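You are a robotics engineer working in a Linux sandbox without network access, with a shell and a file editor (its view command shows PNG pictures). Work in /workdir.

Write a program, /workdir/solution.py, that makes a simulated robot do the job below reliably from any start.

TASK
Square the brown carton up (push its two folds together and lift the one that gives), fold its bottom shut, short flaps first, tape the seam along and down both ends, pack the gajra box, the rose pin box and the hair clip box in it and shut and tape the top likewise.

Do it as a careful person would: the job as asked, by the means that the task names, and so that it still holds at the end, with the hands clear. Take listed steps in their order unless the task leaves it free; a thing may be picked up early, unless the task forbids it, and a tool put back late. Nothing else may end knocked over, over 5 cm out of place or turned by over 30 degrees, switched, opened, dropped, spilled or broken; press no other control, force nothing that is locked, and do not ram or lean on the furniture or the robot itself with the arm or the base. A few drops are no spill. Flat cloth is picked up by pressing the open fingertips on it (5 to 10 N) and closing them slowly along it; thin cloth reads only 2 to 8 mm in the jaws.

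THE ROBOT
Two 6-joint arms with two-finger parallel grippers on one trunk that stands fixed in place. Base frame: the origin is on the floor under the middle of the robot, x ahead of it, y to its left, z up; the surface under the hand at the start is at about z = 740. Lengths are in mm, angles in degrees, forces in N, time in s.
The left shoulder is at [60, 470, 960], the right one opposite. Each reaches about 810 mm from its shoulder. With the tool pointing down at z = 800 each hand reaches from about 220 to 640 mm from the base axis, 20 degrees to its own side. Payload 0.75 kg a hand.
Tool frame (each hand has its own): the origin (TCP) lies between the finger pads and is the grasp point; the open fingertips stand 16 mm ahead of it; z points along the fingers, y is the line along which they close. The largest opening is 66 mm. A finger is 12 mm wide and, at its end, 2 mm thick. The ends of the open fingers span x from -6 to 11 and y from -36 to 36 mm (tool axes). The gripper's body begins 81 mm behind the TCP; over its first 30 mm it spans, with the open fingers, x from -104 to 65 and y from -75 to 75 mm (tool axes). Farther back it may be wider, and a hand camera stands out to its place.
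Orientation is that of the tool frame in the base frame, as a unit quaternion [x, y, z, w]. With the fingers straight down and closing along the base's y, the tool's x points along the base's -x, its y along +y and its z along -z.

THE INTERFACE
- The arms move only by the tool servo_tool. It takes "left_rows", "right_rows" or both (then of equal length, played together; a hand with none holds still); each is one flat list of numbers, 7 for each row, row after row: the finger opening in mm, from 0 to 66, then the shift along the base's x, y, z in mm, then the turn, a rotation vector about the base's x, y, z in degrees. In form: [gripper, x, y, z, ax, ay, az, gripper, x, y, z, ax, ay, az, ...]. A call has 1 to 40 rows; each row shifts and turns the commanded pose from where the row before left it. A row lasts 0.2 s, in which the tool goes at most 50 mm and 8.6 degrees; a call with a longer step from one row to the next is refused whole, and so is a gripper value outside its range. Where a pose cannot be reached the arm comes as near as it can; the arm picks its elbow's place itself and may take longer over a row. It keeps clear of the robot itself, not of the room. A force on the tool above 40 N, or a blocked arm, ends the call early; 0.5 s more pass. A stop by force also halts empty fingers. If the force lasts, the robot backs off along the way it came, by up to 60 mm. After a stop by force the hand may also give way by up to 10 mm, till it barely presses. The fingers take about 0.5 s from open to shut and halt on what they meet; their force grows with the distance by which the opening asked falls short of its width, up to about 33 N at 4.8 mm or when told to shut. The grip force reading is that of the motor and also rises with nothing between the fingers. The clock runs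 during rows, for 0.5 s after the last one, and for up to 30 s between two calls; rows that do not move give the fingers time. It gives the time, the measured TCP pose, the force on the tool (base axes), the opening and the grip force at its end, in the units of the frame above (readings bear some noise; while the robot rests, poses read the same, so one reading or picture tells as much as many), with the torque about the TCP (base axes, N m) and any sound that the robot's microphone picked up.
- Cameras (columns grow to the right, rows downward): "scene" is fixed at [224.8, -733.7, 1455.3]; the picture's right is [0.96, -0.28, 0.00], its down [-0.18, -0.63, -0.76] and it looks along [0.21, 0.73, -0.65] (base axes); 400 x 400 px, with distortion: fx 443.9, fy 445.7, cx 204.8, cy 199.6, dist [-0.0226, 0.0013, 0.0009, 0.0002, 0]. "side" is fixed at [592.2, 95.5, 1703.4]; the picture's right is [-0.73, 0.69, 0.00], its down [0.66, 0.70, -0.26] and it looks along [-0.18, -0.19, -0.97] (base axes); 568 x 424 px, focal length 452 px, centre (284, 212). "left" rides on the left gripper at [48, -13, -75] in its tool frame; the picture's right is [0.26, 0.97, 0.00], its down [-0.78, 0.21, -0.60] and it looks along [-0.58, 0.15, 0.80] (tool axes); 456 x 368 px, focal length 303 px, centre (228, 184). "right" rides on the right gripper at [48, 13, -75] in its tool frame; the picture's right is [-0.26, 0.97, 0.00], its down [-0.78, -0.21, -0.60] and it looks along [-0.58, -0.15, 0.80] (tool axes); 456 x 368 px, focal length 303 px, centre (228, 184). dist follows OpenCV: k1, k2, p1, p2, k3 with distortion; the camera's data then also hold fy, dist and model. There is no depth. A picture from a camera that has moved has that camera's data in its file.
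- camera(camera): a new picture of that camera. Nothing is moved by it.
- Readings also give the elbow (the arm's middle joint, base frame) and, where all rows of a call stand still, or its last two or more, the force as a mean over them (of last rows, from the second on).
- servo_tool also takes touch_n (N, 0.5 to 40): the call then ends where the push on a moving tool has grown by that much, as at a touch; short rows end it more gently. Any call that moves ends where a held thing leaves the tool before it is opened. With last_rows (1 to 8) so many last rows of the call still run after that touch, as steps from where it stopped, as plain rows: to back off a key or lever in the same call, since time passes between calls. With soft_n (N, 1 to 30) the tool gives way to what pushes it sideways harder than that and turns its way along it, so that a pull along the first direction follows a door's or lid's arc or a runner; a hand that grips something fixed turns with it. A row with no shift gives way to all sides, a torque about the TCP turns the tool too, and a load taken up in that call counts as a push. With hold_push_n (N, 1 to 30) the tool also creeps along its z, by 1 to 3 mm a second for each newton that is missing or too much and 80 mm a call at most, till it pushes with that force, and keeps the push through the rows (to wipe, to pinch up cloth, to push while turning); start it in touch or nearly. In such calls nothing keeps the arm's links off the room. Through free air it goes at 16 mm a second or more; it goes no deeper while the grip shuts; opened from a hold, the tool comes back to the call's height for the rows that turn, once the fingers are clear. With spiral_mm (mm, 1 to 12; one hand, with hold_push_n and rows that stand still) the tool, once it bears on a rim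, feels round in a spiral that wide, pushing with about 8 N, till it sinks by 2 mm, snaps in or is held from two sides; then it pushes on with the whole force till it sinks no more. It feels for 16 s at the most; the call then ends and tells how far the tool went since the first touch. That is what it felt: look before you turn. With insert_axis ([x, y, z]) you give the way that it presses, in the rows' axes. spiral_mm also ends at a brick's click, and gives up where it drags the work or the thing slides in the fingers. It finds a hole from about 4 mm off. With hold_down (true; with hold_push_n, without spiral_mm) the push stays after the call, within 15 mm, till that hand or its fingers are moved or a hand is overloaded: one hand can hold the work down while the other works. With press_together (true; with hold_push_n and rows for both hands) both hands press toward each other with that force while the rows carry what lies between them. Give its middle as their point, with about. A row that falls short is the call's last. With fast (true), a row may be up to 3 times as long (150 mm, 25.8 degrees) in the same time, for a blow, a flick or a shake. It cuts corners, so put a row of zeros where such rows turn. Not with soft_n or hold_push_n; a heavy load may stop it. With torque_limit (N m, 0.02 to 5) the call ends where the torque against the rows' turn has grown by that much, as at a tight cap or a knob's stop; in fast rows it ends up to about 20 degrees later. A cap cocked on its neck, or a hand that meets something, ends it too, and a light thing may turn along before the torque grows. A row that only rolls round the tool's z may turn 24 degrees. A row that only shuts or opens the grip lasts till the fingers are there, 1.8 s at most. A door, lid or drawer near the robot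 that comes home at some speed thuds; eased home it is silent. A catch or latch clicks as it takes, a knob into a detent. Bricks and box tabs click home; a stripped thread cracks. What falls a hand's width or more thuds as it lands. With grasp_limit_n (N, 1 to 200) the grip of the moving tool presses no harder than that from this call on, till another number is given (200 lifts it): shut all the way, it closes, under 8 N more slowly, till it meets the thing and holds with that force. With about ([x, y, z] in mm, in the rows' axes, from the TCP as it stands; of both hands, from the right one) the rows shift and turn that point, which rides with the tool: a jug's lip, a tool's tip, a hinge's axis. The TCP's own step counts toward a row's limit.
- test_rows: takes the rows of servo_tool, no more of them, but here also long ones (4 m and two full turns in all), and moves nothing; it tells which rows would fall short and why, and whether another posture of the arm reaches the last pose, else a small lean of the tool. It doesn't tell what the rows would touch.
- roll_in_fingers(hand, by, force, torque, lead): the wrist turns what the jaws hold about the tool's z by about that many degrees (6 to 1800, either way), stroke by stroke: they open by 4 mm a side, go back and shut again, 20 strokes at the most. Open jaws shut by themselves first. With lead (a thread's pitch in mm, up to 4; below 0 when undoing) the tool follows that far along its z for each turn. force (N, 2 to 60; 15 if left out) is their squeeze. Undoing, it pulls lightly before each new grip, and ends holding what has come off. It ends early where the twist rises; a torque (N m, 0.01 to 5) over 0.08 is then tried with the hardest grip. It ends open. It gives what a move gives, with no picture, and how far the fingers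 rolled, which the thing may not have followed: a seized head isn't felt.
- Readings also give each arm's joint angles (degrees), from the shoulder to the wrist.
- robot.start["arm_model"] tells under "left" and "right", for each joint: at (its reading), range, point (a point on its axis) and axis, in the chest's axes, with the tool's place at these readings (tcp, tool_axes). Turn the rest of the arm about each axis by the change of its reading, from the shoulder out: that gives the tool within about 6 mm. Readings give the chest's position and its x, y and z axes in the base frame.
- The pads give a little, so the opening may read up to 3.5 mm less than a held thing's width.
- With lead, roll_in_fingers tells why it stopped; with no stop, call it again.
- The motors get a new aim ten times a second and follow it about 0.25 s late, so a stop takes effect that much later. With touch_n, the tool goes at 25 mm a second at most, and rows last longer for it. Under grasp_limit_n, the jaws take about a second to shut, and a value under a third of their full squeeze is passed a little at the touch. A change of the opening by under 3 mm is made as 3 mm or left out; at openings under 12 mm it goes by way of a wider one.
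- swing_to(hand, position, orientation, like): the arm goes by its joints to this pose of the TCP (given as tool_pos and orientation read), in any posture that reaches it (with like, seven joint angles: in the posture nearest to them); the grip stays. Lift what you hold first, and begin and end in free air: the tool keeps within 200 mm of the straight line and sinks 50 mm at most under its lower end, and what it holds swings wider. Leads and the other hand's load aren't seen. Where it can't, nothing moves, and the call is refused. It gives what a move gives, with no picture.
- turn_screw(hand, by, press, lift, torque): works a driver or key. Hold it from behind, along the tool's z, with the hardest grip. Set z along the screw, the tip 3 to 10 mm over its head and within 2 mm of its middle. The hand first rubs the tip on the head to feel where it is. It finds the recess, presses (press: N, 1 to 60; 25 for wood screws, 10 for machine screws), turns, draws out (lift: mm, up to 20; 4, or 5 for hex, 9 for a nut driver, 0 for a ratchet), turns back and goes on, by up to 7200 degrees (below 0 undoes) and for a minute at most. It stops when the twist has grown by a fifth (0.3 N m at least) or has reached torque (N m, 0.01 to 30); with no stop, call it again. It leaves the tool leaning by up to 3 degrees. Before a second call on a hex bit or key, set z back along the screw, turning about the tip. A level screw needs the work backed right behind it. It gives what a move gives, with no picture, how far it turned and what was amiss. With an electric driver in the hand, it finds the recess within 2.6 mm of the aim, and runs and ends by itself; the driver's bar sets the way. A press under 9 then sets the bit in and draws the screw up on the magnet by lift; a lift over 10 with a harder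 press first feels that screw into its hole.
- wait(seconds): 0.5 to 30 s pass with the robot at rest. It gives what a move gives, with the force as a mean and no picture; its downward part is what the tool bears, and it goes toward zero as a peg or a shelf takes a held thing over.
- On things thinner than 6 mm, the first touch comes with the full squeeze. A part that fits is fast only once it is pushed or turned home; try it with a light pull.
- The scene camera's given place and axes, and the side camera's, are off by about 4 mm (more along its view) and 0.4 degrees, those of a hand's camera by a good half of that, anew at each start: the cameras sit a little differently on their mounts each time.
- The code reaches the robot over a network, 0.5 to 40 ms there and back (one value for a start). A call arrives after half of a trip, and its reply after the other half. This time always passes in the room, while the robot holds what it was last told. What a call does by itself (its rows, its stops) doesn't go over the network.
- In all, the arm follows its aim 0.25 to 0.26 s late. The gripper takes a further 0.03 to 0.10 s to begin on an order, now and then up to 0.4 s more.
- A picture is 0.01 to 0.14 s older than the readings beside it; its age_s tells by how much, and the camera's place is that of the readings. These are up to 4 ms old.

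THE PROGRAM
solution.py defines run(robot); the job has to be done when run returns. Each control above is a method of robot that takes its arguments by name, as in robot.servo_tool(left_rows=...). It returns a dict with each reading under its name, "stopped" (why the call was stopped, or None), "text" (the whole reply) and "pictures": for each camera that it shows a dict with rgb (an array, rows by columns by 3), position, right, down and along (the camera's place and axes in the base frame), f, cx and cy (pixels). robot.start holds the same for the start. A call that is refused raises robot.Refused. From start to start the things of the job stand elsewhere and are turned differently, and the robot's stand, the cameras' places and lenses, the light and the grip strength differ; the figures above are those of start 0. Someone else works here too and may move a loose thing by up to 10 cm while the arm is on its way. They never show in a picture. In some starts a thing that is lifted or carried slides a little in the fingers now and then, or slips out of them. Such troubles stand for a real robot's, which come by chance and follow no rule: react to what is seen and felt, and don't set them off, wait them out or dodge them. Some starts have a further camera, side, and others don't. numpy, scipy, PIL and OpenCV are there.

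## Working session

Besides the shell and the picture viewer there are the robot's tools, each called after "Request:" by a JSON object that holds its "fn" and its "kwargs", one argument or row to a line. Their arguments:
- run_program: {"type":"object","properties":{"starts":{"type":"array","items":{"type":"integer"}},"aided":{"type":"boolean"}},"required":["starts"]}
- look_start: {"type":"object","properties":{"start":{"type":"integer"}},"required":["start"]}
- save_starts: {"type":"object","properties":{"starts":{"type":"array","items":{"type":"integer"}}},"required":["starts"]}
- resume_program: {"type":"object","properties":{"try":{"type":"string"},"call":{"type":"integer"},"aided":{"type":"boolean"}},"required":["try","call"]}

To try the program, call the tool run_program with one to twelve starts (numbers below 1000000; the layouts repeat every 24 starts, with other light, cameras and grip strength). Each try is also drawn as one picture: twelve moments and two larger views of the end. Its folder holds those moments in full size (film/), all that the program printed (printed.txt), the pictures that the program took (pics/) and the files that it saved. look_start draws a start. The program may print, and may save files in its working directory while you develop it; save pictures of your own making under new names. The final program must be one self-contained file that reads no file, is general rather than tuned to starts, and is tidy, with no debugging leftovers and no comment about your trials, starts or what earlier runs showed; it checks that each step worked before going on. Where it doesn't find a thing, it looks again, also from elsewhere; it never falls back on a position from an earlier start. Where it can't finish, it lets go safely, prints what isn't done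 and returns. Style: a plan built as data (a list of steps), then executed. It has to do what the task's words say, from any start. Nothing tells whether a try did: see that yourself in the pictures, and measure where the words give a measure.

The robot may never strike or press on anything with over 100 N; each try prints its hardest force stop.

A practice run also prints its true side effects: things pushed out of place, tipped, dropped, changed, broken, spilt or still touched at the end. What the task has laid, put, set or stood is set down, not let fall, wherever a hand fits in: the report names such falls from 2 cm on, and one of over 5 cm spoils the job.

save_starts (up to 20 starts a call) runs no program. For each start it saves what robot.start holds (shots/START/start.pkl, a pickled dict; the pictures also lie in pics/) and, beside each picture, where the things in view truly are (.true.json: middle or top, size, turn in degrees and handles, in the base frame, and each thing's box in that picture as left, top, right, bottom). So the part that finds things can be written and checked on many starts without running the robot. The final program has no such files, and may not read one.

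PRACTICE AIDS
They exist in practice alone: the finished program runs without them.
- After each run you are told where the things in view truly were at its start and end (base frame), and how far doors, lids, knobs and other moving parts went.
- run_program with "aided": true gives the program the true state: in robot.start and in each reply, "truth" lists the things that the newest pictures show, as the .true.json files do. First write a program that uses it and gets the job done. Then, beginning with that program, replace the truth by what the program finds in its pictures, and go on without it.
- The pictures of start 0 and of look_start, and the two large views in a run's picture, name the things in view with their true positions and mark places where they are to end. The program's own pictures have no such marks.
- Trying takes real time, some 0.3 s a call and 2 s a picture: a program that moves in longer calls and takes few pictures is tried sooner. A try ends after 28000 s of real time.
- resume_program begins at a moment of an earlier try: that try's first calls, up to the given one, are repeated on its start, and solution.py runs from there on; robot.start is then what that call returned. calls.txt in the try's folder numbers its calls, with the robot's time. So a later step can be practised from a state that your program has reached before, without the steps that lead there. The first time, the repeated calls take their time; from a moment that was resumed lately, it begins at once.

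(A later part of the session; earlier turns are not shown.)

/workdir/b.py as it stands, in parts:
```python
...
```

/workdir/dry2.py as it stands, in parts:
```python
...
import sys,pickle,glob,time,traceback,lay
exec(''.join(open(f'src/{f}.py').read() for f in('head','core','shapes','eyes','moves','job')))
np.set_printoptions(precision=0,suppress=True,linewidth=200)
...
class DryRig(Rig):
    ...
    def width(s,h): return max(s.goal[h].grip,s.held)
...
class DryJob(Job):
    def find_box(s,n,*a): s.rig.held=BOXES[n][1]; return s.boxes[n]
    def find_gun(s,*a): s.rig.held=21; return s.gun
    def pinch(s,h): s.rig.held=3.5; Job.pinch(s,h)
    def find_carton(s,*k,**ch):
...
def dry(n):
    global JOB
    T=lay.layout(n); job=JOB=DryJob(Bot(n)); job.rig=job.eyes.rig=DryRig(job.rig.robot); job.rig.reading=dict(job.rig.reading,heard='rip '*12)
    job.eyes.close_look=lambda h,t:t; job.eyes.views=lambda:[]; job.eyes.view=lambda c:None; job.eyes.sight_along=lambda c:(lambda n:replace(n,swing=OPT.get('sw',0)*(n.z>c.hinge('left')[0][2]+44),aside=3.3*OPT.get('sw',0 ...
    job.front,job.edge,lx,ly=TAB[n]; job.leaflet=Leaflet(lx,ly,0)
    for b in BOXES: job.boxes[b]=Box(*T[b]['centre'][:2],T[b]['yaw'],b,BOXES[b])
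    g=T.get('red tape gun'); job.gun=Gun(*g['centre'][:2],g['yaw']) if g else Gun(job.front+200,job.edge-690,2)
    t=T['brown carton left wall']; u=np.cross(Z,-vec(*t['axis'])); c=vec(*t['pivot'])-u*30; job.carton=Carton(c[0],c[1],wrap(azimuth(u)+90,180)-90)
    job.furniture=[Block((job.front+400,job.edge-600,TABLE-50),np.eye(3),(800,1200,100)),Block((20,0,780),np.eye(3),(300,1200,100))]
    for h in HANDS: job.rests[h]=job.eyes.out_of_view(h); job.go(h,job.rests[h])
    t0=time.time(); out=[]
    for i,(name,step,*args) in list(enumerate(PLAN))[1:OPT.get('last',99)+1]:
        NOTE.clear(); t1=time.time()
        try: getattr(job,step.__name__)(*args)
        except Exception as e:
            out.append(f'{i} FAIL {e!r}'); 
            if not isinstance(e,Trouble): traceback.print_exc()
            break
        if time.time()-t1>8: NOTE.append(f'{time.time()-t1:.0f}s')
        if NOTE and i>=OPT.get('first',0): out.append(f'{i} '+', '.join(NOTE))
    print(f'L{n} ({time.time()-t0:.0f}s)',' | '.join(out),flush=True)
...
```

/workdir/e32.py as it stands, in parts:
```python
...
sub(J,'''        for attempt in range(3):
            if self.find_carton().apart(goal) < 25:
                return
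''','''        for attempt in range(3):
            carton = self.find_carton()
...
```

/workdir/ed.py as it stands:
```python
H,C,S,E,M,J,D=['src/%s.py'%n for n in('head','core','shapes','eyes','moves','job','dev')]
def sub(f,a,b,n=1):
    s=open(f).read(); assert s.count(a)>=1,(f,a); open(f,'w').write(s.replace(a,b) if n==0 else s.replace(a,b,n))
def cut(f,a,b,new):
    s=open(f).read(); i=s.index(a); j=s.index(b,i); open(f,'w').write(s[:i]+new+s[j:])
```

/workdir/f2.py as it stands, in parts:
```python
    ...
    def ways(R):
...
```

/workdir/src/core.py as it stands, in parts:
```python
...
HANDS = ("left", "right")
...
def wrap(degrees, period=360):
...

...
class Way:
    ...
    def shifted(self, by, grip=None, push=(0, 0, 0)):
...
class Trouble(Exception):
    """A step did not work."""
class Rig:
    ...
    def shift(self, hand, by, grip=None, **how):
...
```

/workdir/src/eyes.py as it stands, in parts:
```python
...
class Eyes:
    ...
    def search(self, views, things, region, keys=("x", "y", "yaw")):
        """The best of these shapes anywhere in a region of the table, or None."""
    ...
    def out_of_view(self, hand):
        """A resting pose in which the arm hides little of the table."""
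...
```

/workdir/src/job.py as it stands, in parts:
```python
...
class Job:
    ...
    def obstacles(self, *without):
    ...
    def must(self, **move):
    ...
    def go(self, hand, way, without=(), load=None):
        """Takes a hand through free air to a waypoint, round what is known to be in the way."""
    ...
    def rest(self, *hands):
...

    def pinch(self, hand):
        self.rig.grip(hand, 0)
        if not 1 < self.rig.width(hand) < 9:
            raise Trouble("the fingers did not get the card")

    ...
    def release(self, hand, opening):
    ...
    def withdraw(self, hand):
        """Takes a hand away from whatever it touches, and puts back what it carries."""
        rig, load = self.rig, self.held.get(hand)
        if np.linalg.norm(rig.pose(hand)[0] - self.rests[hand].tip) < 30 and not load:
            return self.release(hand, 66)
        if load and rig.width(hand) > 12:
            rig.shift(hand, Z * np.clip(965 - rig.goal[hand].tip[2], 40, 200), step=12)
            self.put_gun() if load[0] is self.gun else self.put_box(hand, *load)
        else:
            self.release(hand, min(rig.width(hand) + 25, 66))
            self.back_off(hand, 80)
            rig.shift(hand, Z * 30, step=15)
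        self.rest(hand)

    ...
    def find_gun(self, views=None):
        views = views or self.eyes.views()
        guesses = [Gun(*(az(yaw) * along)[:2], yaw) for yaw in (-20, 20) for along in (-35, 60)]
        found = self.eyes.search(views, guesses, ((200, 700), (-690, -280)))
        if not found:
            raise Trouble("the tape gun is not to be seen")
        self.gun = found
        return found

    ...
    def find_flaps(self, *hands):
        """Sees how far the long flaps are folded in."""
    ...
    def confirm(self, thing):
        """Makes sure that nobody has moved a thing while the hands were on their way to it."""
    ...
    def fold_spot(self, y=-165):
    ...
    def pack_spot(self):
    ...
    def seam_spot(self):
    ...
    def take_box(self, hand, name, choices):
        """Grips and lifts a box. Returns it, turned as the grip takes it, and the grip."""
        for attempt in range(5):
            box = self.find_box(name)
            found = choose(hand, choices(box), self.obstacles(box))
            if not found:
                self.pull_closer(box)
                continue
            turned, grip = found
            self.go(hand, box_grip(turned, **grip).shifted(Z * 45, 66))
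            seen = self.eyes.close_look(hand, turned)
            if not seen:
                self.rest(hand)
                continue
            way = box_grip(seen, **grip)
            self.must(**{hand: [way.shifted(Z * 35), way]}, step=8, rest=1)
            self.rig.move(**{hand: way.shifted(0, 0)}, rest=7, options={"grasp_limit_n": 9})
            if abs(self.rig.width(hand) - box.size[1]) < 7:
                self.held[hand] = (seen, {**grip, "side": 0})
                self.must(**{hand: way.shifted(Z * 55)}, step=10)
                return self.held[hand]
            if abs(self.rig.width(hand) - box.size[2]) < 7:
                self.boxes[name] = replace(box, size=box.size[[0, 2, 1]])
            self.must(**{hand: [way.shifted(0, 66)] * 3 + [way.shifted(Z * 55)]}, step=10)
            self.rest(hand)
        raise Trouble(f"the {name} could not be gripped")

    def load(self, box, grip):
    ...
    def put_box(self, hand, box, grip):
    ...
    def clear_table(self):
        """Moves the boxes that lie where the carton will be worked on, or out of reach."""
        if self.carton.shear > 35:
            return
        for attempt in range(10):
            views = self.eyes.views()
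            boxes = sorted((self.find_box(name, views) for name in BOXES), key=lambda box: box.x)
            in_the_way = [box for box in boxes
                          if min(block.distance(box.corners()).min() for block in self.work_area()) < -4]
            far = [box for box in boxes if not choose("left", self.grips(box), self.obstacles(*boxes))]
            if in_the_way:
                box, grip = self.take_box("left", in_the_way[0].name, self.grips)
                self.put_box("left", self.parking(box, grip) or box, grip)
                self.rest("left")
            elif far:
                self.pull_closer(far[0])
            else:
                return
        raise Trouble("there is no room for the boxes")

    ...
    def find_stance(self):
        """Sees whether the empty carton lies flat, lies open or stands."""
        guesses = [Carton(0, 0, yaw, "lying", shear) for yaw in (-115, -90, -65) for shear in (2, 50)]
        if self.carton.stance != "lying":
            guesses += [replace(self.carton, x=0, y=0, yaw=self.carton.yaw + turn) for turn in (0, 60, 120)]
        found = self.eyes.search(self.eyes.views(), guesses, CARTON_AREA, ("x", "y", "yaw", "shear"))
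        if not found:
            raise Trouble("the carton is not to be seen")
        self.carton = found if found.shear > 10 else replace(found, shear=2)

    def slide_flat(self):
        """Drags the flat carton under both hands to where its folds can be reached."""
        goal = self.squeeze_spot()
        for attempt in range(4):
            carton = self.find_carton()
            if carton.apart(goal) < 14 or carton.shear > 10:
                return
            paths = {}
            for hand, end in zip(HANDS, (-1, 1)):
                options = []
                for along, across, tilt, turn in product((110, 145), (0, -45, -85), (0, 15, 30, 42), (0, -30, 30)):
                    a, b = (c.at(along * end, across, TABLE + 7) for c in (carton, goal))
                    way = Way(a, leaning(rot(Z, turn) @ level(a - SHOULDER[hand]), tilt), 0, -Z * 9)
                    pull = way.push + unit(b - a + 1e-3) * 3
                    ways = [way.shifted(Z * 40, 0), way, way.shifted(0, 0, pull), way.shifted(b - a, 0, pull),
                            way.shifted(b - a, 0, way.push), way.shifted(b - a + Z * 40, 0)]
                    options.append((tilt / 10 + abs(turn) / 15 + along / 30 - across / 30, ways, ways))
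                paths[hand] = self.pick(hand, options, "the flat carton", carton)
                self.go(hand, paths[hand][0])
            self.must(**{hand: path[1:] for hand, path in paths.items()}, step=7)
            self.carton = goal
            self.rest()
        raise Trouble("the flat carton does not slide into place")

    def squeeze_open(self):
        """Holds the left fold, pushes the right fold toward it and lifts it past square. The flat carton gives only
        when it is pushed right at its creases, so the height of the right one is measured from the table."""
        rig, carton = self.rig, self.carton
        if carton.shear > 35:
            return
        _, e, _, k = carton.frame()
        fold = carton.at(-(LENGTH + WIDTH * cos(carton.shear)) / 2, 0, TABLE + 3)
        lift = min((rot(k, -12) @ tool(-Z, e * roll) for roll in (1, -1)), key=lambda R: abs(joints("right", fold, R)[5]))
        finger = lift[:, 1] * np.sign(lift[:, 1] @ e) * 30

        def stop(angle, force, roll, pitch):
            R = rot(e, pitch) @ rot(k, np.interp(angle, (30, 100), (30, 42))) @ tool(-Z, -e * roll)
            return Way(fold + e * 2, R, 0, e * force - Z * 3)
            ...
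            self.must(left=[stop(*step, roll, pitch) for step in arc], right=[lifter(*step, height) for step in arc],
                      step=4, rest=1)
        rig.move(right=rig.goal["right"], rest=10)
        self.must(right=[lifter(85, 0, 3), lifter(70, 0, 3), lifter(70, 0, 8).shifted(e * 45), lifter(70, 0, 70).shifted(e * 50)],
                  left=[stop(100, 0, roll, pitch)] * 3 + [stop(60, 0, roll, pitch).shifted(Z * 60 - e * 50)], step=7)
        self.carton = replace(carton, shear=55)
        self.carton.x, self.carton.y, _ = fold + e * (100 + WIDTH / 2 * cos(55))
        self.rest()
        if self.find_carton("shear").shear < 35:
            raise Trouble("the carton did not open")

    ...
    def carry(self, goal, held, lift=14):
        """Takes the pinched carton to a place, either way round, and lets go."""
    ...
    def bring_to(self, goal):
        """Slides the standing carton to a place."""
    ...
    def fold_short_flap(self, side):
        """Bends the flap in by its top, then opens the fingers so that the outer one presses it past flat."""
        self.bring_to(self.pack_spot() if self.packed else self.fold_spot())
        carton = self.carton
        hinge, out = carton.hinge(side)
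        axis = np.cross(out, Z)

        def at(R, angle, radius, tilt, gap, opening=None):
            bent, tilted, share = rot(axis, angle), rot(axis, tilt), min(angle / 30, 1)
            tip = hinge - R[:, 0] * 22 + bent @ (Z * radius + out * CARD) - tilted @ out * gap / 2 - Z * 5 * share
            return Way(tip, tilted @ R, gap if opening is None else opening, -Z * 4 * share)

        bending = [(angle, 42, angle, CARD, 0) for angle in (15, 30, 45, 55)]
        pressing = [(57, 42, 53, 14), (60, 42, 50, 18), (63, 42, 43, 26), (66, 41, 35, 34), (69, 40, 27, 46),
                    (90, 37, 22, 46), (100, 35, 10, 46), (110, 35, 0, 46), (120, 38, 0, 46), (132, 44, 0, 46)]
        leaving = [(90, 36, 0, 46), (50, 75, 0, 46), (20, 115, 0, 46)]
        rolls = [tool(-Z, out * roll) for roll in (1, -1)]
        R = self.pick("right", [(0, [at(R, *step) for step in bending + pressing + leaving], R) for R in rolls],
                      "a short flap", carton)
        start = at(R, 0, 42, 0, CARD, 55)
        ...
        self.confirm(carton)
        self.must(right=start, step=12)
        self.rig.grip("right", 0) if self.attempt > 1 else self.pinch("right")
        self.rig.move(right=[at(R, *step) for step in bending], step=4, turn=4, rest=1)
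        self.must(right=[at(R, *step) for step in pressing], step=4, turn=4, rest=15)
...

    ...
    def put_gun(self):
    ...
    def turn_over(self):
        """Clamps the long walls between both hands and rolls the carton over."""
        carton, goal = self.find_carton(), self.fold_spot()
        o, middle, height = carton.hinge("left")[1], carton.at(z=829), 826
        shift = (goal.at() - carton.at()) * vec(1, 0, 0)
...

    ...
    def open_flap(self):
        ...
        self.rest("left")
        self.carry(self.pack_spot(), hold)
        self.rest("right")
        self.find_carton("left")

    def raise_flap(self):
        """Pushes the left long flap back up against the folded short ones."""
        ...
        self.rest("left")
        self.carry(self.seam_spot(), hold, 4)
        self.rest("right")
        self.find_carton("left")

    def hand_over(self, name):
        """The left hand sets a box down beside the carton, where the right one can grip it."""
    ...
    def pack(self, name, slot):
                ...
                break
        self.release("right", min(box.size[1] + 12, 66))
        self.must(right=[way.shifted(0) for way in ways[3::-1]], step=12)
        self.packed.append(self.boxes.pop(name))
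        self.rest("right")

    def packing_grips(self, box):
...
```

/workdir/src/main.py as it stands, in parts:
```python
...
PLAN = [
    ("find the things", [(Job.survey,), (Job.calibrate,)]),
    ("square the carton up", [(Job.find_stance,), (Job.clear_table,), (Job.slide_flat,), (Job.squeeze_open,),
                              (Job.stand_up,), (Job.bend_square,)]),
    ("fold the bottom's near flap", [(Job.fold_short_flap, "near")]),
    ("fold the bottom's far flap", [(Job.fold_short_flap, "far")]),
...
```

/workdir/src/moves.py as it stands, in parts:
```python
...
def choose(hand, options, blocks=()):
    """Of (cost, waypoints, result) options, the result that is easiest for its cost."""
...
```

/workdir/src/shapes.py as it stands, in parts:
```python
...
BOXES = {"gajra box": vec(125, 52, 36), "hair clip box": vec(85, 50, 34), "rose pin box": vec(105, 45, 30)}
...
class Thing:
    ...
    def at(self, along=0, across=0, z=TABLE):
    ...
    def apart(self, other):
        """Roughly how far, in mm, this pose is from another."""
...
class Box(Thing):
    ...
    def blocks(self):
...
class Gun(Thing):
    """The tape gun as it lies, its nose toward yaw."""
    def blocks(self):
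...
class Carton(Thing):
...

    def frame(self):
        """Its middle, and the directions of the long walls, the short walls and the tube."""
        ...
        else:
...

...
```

```bash
cd /workdir && cat > e33.py <<'EOF'
from ed import *
sub(S,'''    def frame(self):''','''    def is_open(self):
        return self.stance != "lying" or self.shear > 35

    def frame(self):''')
sub(J,'''        if self.carton.shear > 35:
            return
        for attempt in range(10):''','''        if self.carton.is_open():
            return
        for attempt in range(10):''')
sub(J,'''        if carton.shear > 35:
            return''','''        if carton.is_open():
            return''')
sub(J,'if self.find_carton("shear").shear < 35:','if not self.find_carton("shear").is_open():')
sub(J,'''        """Sees whether the empty carton lies flat, lies open or stands."""
''','''        """Sees whether trouble has left the empty carton flat, lying open or standing."""
        if not self.attempt:
            return
''')
sub(J,'''        self.carton = found if found.shear > 10 else replace(found, shear=2)
''','''        usual = -90 if found.stance == "lying" else -150
        self.carton = replace(found, yaw=usual + wrap(found.yaw - usual, 180), shear=found.shear if found.shear > 10 else 2)
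''')
sub(J,'''            carton = self.find_carton()
            if carton.apart(goal) < 25:
                carton.yaw = goal.yaw + wrap(carton.yaw - goal.yaw, 180)
                return
''','''            if self.find_carton().apart(goal) < 25:
                return
''')
sub(J,'''            rig.shift(hand, Z * np.clip(965 - rig.goal[hand].tip[2], 40, 200), step=12)
            self.put_gun() if load[0] is self.gun else self.put_box(hand, *load)
''','''            rig.shift(hand, Z * np.clip(965 - rig.goal[hand].tip[2], 70, 200), step=12)
            if isinstance(load[0], Gun):
                self.put_gun()
            else:
                self.put_box(hand, *load)
''')
sub(J,'''        self.rig.grip("right", 0) if self.attempt > 1 else self.pinch("right")
''','''        self.pinch("right", surely=self.attempt < 2)
''')
sub(J,'''    def pinch(self, hand):
        self.rig.grip(hand, 0)
        if not 1 < self.rig.width(hand) < 9:''','''    def pinch(self, hand, surely=True):
        self.rig.grip(hand, 0)
        if surely and not 1 < self.rig.width(hand) < 9:''')
sub(J,'''        found = self.eyes.search(views, guesses, ((200, 700), (-690, -280)))
''','''        found = (self.eyes.search(views, guesses, ((200, 700), (-690, -280)))
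                 or self.eyes.search(views, guesses + [Gun(0, 0, yaw) for yaw in (90, 180, 270)], ((200, 700), (-690, 300))))
''')
sub(J,'''        for attempt in range(4):
            carton = self.find_carton()
            distance = carton.y - self.fold_spot(-110).y
            if distance < 20:
''','''        for attempt in range(4):
            carton = self.find_carton()
            distance = carton.y - self.fold_spot(-110).y
            if distance < 20 or carton.stance == "upright":
''')
sub(J,'''        carton, goal = self.find_carton(), self.fold_spot()
''','''        carton, goal = self.carton, self.fold_spot()
        if carton.stance == "upright":
            return
''')
sub(J,'''        self.carry(self.pack_spot(), hold)
        self.rest("right")
        self.find_carton("left")
''','''        self.carry(self.pack_spot(), hold)
        self.rest("right")
        if self.find_carton("left").left > -35:
            raise Trouble("the long flap does not stay open")
''')
sub(J,'''        self.carry(self.seam_spot(), hold, 4)
        self.rest("right")
        self.find_carton("left")
''','''        self.carry(self.seam_spot(), hold, 4)
        self.rest("right")
        if self.find_carton("left").left < -35:
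            raise Trouble("the long flap does not stay up")
''')
sub(J,'''        for attempt in range(4):
            box = self.find_box(name)
            others = self.obstacles(box)
            if choose("right", self.packing_grips(box), others):
                return
''','''        self.bring_to(self.pack_spot())
        for attempt in range(4):
            if name in self.boxes and self.carton.blocks()[0].distance(self.find_box(name).at(z=800)) < -20:
                self.packed.append(self.boxes.pop(name))
            if name not in self.boxes:
                return
            others = self.obstacles(self.boxes[name])
            if choose("right", self.packing_grips(self.boxes[name]), others):
                return
''')
sub(J,'''        carton = self.find_carton()
        box, grip = self.take_box("right", name, self.packing_grips)
''','''        if name not in self.boxes:
            return
        carton = self.find_carton()
        box, grip = self.take_box("right", name, self.packing_grips)
''')
sub(J,'''        self.release("right", min(box.size[1] + 12, 66))
        self.must(right=[way.shifted(0) for way in ways[3::-1]], step=12)
        self.packed.append(self.boxes.pop(name))
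''','''        self.release("right", min(box.size[1] + 12, 66))
        self.packed.append(self.boxes.pop(name))
        self.must(right=[way.shifted(0) for way in ways[3::-1]], step=12)
''')
# take_box: the first look is the caller's
sub(J,'''        for attempt in range(5):
            box = self.find_box(name)
            found = choose(hand, choices(box), self.obstacles(box))''','''        for attempt in range(5):
            box = self.find_box(name) if attempt else self.boxes[name]
            found = choose(hand, choices(box), self.obstacles(box))''')
f='dry2.py'
sub(f,"'moves','job')))","'moves','job','main')))")
sub(f,"for i,(name,step,*args) in list(enumerate(PLAN))[1:","for i,(step,*args) in list(enumerate(s for _,st in PLAN for s in st))[1:")
sub(f,"    def pinch(s,h): s.rig.held=3.5; Job.pinch(s,h)","    def pinch(s,h,surely=1): s.rig.held=3.5; Job.pinch(s,h)\n    def confirm(s,t): pass\n    def find_flaps(s): return s.carton\n    def take_box(s,h,n,c): s.rig.held=BOXES[n][1]; return Job.take_box(s,h,n,c)")
sub(f,"    for h in HANDS: job.rests[h]=job.eyes.out_of_view(h); job.go(h,job.rests[h])","    job.rest()")
EOF
python3 e33.py && ./b.py && OMP_NUM_THREADS=1 ./dry2.py 2>&1 | cut -c1-420
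```

```text
L1 (11s) 
L0 (12s) 3 pull
L2 (11s) 
L3 (11s) 15 turn_over:r~-2
L4 (11s) 
L5 (13s) 3 pull, pull | 15 turn_over:l-0, turn_over:l-0
L6 (9s) 18 pack:r~-4 | 20 pack:r~-4 | 22 pack:r~-4
L7 (10s) 
L8 (11s) 15 turn_over:r~-2
L9 (9s) 15 turn_over:r~-0
L10 (11s) 3 pull
L11 (10s) 
L12 (10s) 
L13 (9s) 
L15 (10s) 3 pull, pull | 18 pack:r~-4 | 20 pack:r~-4 | 22 pack:r~-4
L14 (11s) 
L17 (8s) 3 pull | 15 turn_over:l route -12, turn_over:l~-6, turn_over:l-7, turn_over:l-7, turn_over:l-7, turn_over:l route -11, turn_over:l~-6 | 18 pack:r~-4 | 20 pack:r~-4 | 22 pack:r~-4
L16 (12s) 15 turn_over:r~-2
L18 (10s) 15 turn_over:r~-0
L19 (10s) 
L20 (9s) 18 pack:r~-4 | 22 pack:r~-4
L21 (10s) 15 turn_over:r~-0
L22 (12s) 
L23 (9s) 
```

```bash
cd /workdir && ./b.py
```

```text
(no output)
```

Request:
{"fn": "run_program", "kwargs": {
  "starts": [0,1,4,6],
  "aided": true
}}

```text
start 0: the program ran to its end; ended at 366 s after 171 calls; force stops 5, the hardest at 43 N; side effects: none; picture: runs/097_start0/film.png
truly, at the start (base frame, mm): gajra box middle [310.0, 107.0, 758.0], turned 60.0 degrees; brown carton inside top [397.0, -149.0, 813.0], turned -125.0 degrees; rose pin box middle [439.0, 51.0, 755.0], turned -34.0 degrees; hair clip box middle [628.0, 142.0, 757.0], turned -115.0 degrees; brown carton left bottom flap middle [384.0, -103.0, 748.0], turned to 0.0 degrees (shut 90.0, open 0.0); brown carton front bottom flap middle [363.0, -125.0, 742.0], turned to 0.0 degrees (shut 90.0, open 0.0); brown carton back bottom flap middle [283.0, -240.0, 751.0], turned to 0.0 degrees (shut 90.0, open 0.0); brown carton left wall middle [447.0, -147.0, 748.0], turned to 2.0 degrees (shut 90.0, open 0.0); brown carton right bottom flap middle [268.0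, -266.0, 744.0], turned to -0.0 degrees (shut 90.0, open 0.0); brown carton back wall middle [349.0, -286.0, 751.0], turned to 178.0 degrees (shut 90.0, open 0.0); brown carton right wall middle [332.0, -311.0, 744.0], turned to 2.0 degrees (shut 90.0, open 0.0); brown carton left top flap middle [510.0, -192.0, 748.0], turned to 0.0 degrees (shut 90.0, open 0.0); brown carton front top flap middle [496.0, -219.0, 742.0], turned to 0.0 degrees (shut 90.0, open 0.0); brown carton back top flap middle [416.0, -333.0, 751.0], turned to 0.0 degrees (shut 90.0, open 0.0); brown carton right top flap middle [395.0, -356.0, 744.0], turned to -0.0 degrees (shut 90.0, open 0.0); red tape gun middle [416.0, -457.0, 769.0], turned 11.0 degrees
truly, at the end (base frame, mm): gajra box middle [278.0, 189.0, 758.0], turned -1.0 degrees; brown carton inside top [413.0, -144.0, 814.0], turned -133.0 degrees; rose pin box middle [421.0, 190.0, 755.0], turned 0.0 degrees; hair clip box middle [561.0, 159.0, 757.0], turned -114.0 degrees; silk kerchief middle [413.0, -691.0, 765.0], its own corners [[305.0, -710.0, 804.0], [325.0, -595.0, 740.0], [553.0, -729.0, 741.0], [463.0, -815.0, 776.0]], 27% lying open; red tape gun middle [417.0, -457.0, 769.0], turned 10.0 degrees
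truly, parts that move: brown carton left bottom flap turns from 90 (shut) to 0 (open) degrees: 0 at the start, 0 to 0.5 on the way, 0.5 at the end; brown carton front bottom flap turns from 90 (shut) to 0 (open) degrees: 0 at the start, -0.1 to 0 on the way, -0.1 at the end; brown carton back bottom flap turns from 90 (shut) to 0 (open) degrees: 0 at the start, 0 to 0 on the way, 0 at the end; brown carton left wall turns from 90 (shut) to 0 (open) degrees: 2 at the start, 2 to 2 on the way, 2 at the end; brown carton right bottom flap turns from 90 (shut) to 0 (open) degrees: -0 at the start, -0 to -0 on the way, 0 at the end; brown carton back wall turns from 90 (shut) to 0 (open) degrees: 178 at the start, 178 to 178 on the way, 178 at the end; brown carton right wall turns from 90 (shut) to 0 (open) degrees: 2 at the start, 2 to 2 on the way, 2 at the end; brown carton left top flap turns from 90 (shut) to 0 (open) degrees: 0 at the start, 0 to 0 on the way, 0 at the end

start 1: the program ran to its end; ended at 688 s after 309 calls; force stops 0; side effects: none; picture: runs/097_start1/film.png
truly, at the start (base frame, mm): brown carton middle [399.0, -132.0, 742.0], turned -96.0 degrees; gajra box middle [331.0, 94.0, 758.0], turned -87.0 degrees; brown carton inside top [360.0, -128.0, 813.0], turned -96.0 degrees; rose pin box middle [476.0, 47.0, 755.0], turned -46.0 degrees; hair clip box middle [611.0, 98.0, 757.0], turned 100.0 degrees; brown carton back wall middle [385.0, -271.0, 751.0], turned to 178.0 degrees (shut 90.0, open 0.0); brown carton back bottom flap middle [304.0, -263.0, 751.0], turned to 0.0 degrees (shut 90.0, open 0.0); brown carton right bottom flap middle [305.0, -293.0, 744.0], turned to -0.0 degrees (shut 90.0, open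 0.0); brown carton front bottom flap middle [318.0, -124.0, 742.0], turned to 0.0 degrees (shut 90.0, open 0.0); brown carton left wall middle [402.0, -102.0, 748.0], turned to 2.0 degrees (shut 90.0, open 0.0); brown carton left bottom flap middle [325.0, -94.0, 748.0], turned to 0.0 degrees (shut 90.0, open 0.0); brown carton back top flap middle [466.0, -279.0, 751.0], turned to 0.0 degrees (shut 90.0, open 0.0); brown carton front top flap middle [480.0, -140.0, 742.0], turned to 0.0 degrees (shut 90.0, open 0.0); brown carton left top flap middle [479.0, -110.0, 748.0], turned to 0.0 degrees (shut 90.0, open 0.0); red tape gun middle [471.0, -481.0, 769.0], turned 2.0 degrees; carton leaflet middle [741.0, -231.0, 873.0], turned -89.0 degrees
truly, at the end (base frame, mm): brown carton middle [314.0, -91.0, 856.0], turned -16.0 degrees; gajra box middle [325.0, 142.0, 758.0], turned 180.0 degrees; brown carton inside top [334.0, -22.0, 896.0], turned -16.0 degrees; rose pin box middle [454.0, 145.0, 755.0], turned 0.0 degrees; hair clip box middle [611.0, 98.0, 757.0], turned 100.0 degrees; red tape gun middle [386.0, -608.0, 767.0], turned 150.0 degrees; silk kerchief middle [461.0, -744.0, 765.0], its own corners [[351.0, -763.0, 802.0], [376.0, -641.0, 740.0], [610.0, -767.0, 747.0], [513.0, -870.0, 777.0]], 28% lying open; brown carton back bottom flap middle [349.0, 19.0, 924.0], turned to 53.0 degrees (shut 90.0, open 0.0); brown carton back wall middle [357.0, 46.0, 856.0], turned to 91.2 degrees (shut 90.0, open 0.0); brown carton left bottom flap middle [272.0, -4.0, 900.0], turned to 87.8 degrees (shut 90.0, open 0.0); brown carton left wall middle [238.0, 7.0, 856.0], turned to 88.8 degrees (shut 90.0, open 0.0)
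truly, parts that move: brown carton back wall turns from 90 (shut) to 0 (open) degrees: 178 at the start, 45 to 178 on the way, 91.2 at the end; brown carton back bottom flap turns from 90 (shut) to 0 (open) degrees: 0 at the start, -1.2 to 90.3 on the way, 53 at the end; brown carton right bottom flap turns from 90 (shut) to 0 (open) degrees: -0 at the start, -0 to 137.5 on the way, 87.8 at the end; brown carton front bottom flap turns from 90 (shut) to 0 (open) degrees: 0 at the start, -0.1 to 90.4 on the way, 53 at the end; brown carton left wall turns from 90 (shut) to 0 (open) degrees: 2 at the start, 2 to 135 on the way, 88.8 at the end; brown carton left bottom flap turns from 90 (shut) to 0 (open) degrees: 0 at the start, -0.3 to 136.7 on the way, 87.8 at the end; brown carton back top flap turns from 90 (shut) to 0 (open) degrees: 0 at the start, -0.3 to 4.8 on the way, 1.5 at the end; brown carton front top flap turns from 90 (shut) to 0 (open) degrees: 0 at the start, -0.8 to 2.1 on the way, 1.4 at the end

start 4: the program ran to its end; ended at 561 s after 221 calls; force stops 0; side effects: carton back bottom is still touched; tape gun is still touched; picture: runs/097_start4/film.png
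truly, at the start (base frame, mm): brown carton middle [439.0, -140.0, 742.0], turned -88.0 degrees; gajra box middle [303.0, 68.0, 758.0], turned 88.0 degrees; brown carton inside top [400.0, -141.0, 813.0], turned -88.0 degrees; rose pin box middle [416.0, 136.0, 755.0], turned -105.0 degrees; hair clip box middle [506.0, 98.0, 757.0], turned -107.0 degrees; brown carton left bottom flap middle [361.0, -113.0, 748.0], turned to 0.0 degrees (shut 90.0, open 0.0); brown carton front bottom flap middle [358.0, -143.0, 742.0], turned to 0.0 degrees (shut 90.0, open 0.0); brown carton left wall middle [438.0, -110.0, 748.0], turned to 2.0 degrees (shut 90.0, open 0.0); brown carton back bottom flap middle [364.0, -283.0, 751.0], turned to 0.0 degrees (shut 90.0, open 0.0); brown carton back wall middle [445.0, -280.0, 751.0], turned to 178.0 degrees (shut 90.0, open 0.0); brown carton left top flap middle [515.0, -106.0, 748.0], turned to 0.0 degrees (shut 90.0, open 0.0); brown carton front top flap middle [520.0, -136.0, 742.0], turned to 0.0 degrees (shut 90.0, open 0.0); brown carton back top flap middle [526.0, -276.0, 751.0], turned to -0.0 degrees (shut 90.0, open 0.0); carton leaflet middle [655.0, -183.0, 873.0], turned -89.0 degrees; red tape gun middle [432.0, -499.0, 769.0], turned 3.0 degrees
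truly, at the end (base frame, mm): brown carton middle [321.0, -91.0, 856.0], turned -21.0 degrees; gajra box middle [279.0, 190.0, 758.0], turned -1.0 degrees; brown carton inside top [346.0, -24.0, 896.0], turned -21.0 degrees; rose pin box middle [407.0, 188.0, 755.0], turned 180.0 degrees; hair clip box middle [506.0, 98.0, 757.0], turned -107.0 degrees; brown carton back bottom flap middle [360.0, 10.0, 902.0], turned to 90.3 degrees (shut 90.0, open 0.0); brown carton back wall middle [373.0, 43.0, 856.0], turned to 90.5 degrees (shut 90.0, open 0.0); red tape gun middle [540.0, -111.0, 1095.0], turned 133.0 degrees; brown carton right bottom flap middle [409.0, -47.0, 898.0], turned to 90.0 degrees (shut 90.0, open 0.0); brown carton left bottom flap middle [285.0, 0.0, 898.0], turned to 90.0 degrees (shut 90.0, open 0.0); brown carton front bottom flap middle [334.0, -57.0, 902.0], turned to 90.3 degrees (shut 90.0, open 0.0); brown carton right wall middle [442.0, -60.0, 856.0], turned to 89.5 degrees (shut 90.0, open 0.0); brown carton left wall middle [252.0, 13.0, 856.0], turned to 89.5 degrees (shut 90.0, open 0.0); brown carton right top flap middle [442.0, -60.0, 779.0], turned to 0.0 degrees (shut 90.0, open 0.0); brown carton left top flap middle [252.0, 13.0, 779.0], turned to -0.0 degrees (shut 90.0, open 0.0); brown carton front top flap middle [321.0, -91.0, 775.0], turned to -0.7 degrees (shut 90.0, open 0.0)
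truly, parts that move: brown carton left bottom flap turns from 90 (shut) to 0 (open) degrees: 0 at the start, -0.1 to 132.6 on the way, 90 at the end; brown carton front bottom flap turns from 90 (shut) to 0 (open) degrees: 0 at the start, -0.2 to 90.3 on the way, 90.3 at the end; brown carton left wall turns from 90 (shut) to 0 (open) degrees: 2 at the start, 2 to 135 on the way, 89.5 at the end; brown carton back bottom flap turns from 90 (shut) to 0 (open) degrees: 0 at the start, -2.1 to 90.3 on the way, 90.3 at the end; brown carton back wall turns from 90 (shut) to 0 (open) degrees: 178 at the start, 45 to 178 on the way, 90.5 at the end; brown carton left top flap turns from 90 (shut) to 0 (open) degrees: 0 at the start, 0 to 0 on the way, -0 at the end; brown carton front top flap turns from 90 (shut) to 0 (open) degrees: 0 at the start, -1.4 to 2.1 on the way, -0.7 at the end; brown carton back top flap turns from 90 (shut) to 0 (open) degrees: -0 at the start, -0.9 to 3.5 on the way, 1.8 at the end

start 6: the program ran to its end; ended at 522 s after 208 calls; force stops 0; side effects: carton back bottom is still touched; tape gun is still touched; picture: runs/097_start6/film.png
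truly, at the start (base frame, mm): gajra box middle [390.0, 175.0, 758.0], turned 152.0 degrees; brown carton inside top [332.0, -82.0, 813.0], turned -60.0 degrees; rose pin box middle [699.0, 173.0, 755.0], turned -49.0 degrees; hair clip box middle [523.0, 91.0, 757.0], turned 48.0 degrees; brown carton left bottom flap middle [284.0, -75.0, 748.0], turned to 0.0 degrees (shut 90.0, open 0.0); brown carton front bottom flap middle [296.0, -103.0, 742.0], turned to 0.0 degrees (shut 90.0, open 0.0); brown carton left wall middle [351.0, -36.0, 748.0], turned to 2.0 degrees (shut 90.0, open 0.0); brown carton back bottom flap middle [366.0, -224.0, 751.0], turned to 0.0 degrees (shut 90.0, open 0.0); brown carton back wall middle [437.0, -183.0, 751.0], turned to 178.0 degrees (shut 90.0, open 0.0); brown carton left top flap middle [418.0, 3.0, 748.0], turned to 0.0 degrees (shut 90.0, open 0.0); brown carton front top flap middle [436.0, -21.0, 742.0], turned to 0.0 degrees (shut 90.0, open 0.0); brown carton right bottom flap middle [385.0, -248.0, 744.0], turned to -0.0 degrees (shut 90.0, open 0.0); brown carton right wall middle [452.0, -209.0, 744.0], turned to 2.0 degrees (shut 90.0, open 0.0); brown carton back top flap middle [507.0, -142.0, 751.0], turned to 0.0 degrees (shut 90.0, open 0.0); brown carton right top flap middle [519.0, -170.0, 744.0], turned to -0.0 degrees (shut 90.0, open 0.0); red tape gun middle [441.0, -393.0, 769.0], turned -1.0 degrees
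truly, at the end (base frame, mm): brown carton middle [341.0, -91.0, 856.0], turned -18.0 degrees; gajra box middle [325.0, 241.0, 758.0], turned -179.0 degrees; brown carton inside top [363.0, -23.0, 896.0], turned -18.0 degrees; rose pin box middle [699.0, 173.0, 755.0], turned -49.0 degrees; hair clip box middle [451.0, 244.0, 757.0], turned 0.0 degrees; brown carton back bottom flap middle [374.0, 12.0, 902.0], turned to 90.3 degrees (shut 90.0, open 0.0); brown carton back wall middle [385.0, 46.0, 856.0], turned to 90.1 degrees (shut 90.0, open 0.0); red tape gun middle [557.0, -91.0, 1097.0], turned 156.0 degrees; brown carton left bottom flap middle [300.0, -3.0, 898.0], turned to 90.0 degrees (shut 90.0, open 0.0); brown carton right bottom flap middle [426.0, -43.0, 898.0], turned to 90.0 degrees (shut 90.0, open 0.0); brown carton front bottom flap middle [352.0, -57.0, 902.0], turned to 90.3 degrees (shut 90.0, open 0.0); brown carton left wall middle [266.0, 8.0, 856.0], turned to 89.9 degrees (shut 90.0, open 0.0); brown carton right wall middle [460.0, -54.0, 856.0], turned to 89.9 degrees (shut 90.0, open 0.0); brown carton left top flap middle [266.0, 8.0, 779.0], turned to -0.0 degrees (shut 90.0, open 0.0); brown carton right top flap middle [460.0, -54.0, 779.0], turned to 0.0 degrees (shut 90.0, open 0.0); brown carton front top flap middle [341.0, -92.0, 775.0], turned to -0.4 degrees (shut 90.0, open 0.0)
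truly, parts that move: brown carton left bottom flap turns from 90 (shut) to 0 (open) degrees: 0 at the start, -0.2 to 136.5 on the way, 90 at the end; brown carton front bottom flap turns from 90 (shut) to 0 (open) degrees: 0 at the start, -0.2 to 90.3 on the way, 90.3 at the end; brown carton left wall turns from 90 (shut) to 0 (open) degrees: 2 at the start, 2 to 135 on the way, 89.9 at the end; brown carton back bottom flap turns from 90 (shut) to 0 (open) degrees: 0 at the start, -1.4 to 90.3 on the way, 90.3 at the end; brown carton back wall turns from 90 (shut) to 0 (open) degrees: 178 at the start, 45 to 178 on the way, 90.1 at the end; brown carton left top flap turns from 90 (shut) to 0 (open) degrees: 0 at the start, 0 to 0 on the way, -0 at the end; brown carton front top flap turns from 90 (shut) to 0 (open) degrees: 0 at the start, -0.5 to 2.5 on the way, -0.4 at the end; brown carton right bottom flap turns from 90 (shut) to 0 (open) degrees: -0 at the start, -0 to 138 on the way, 90 at the end
```

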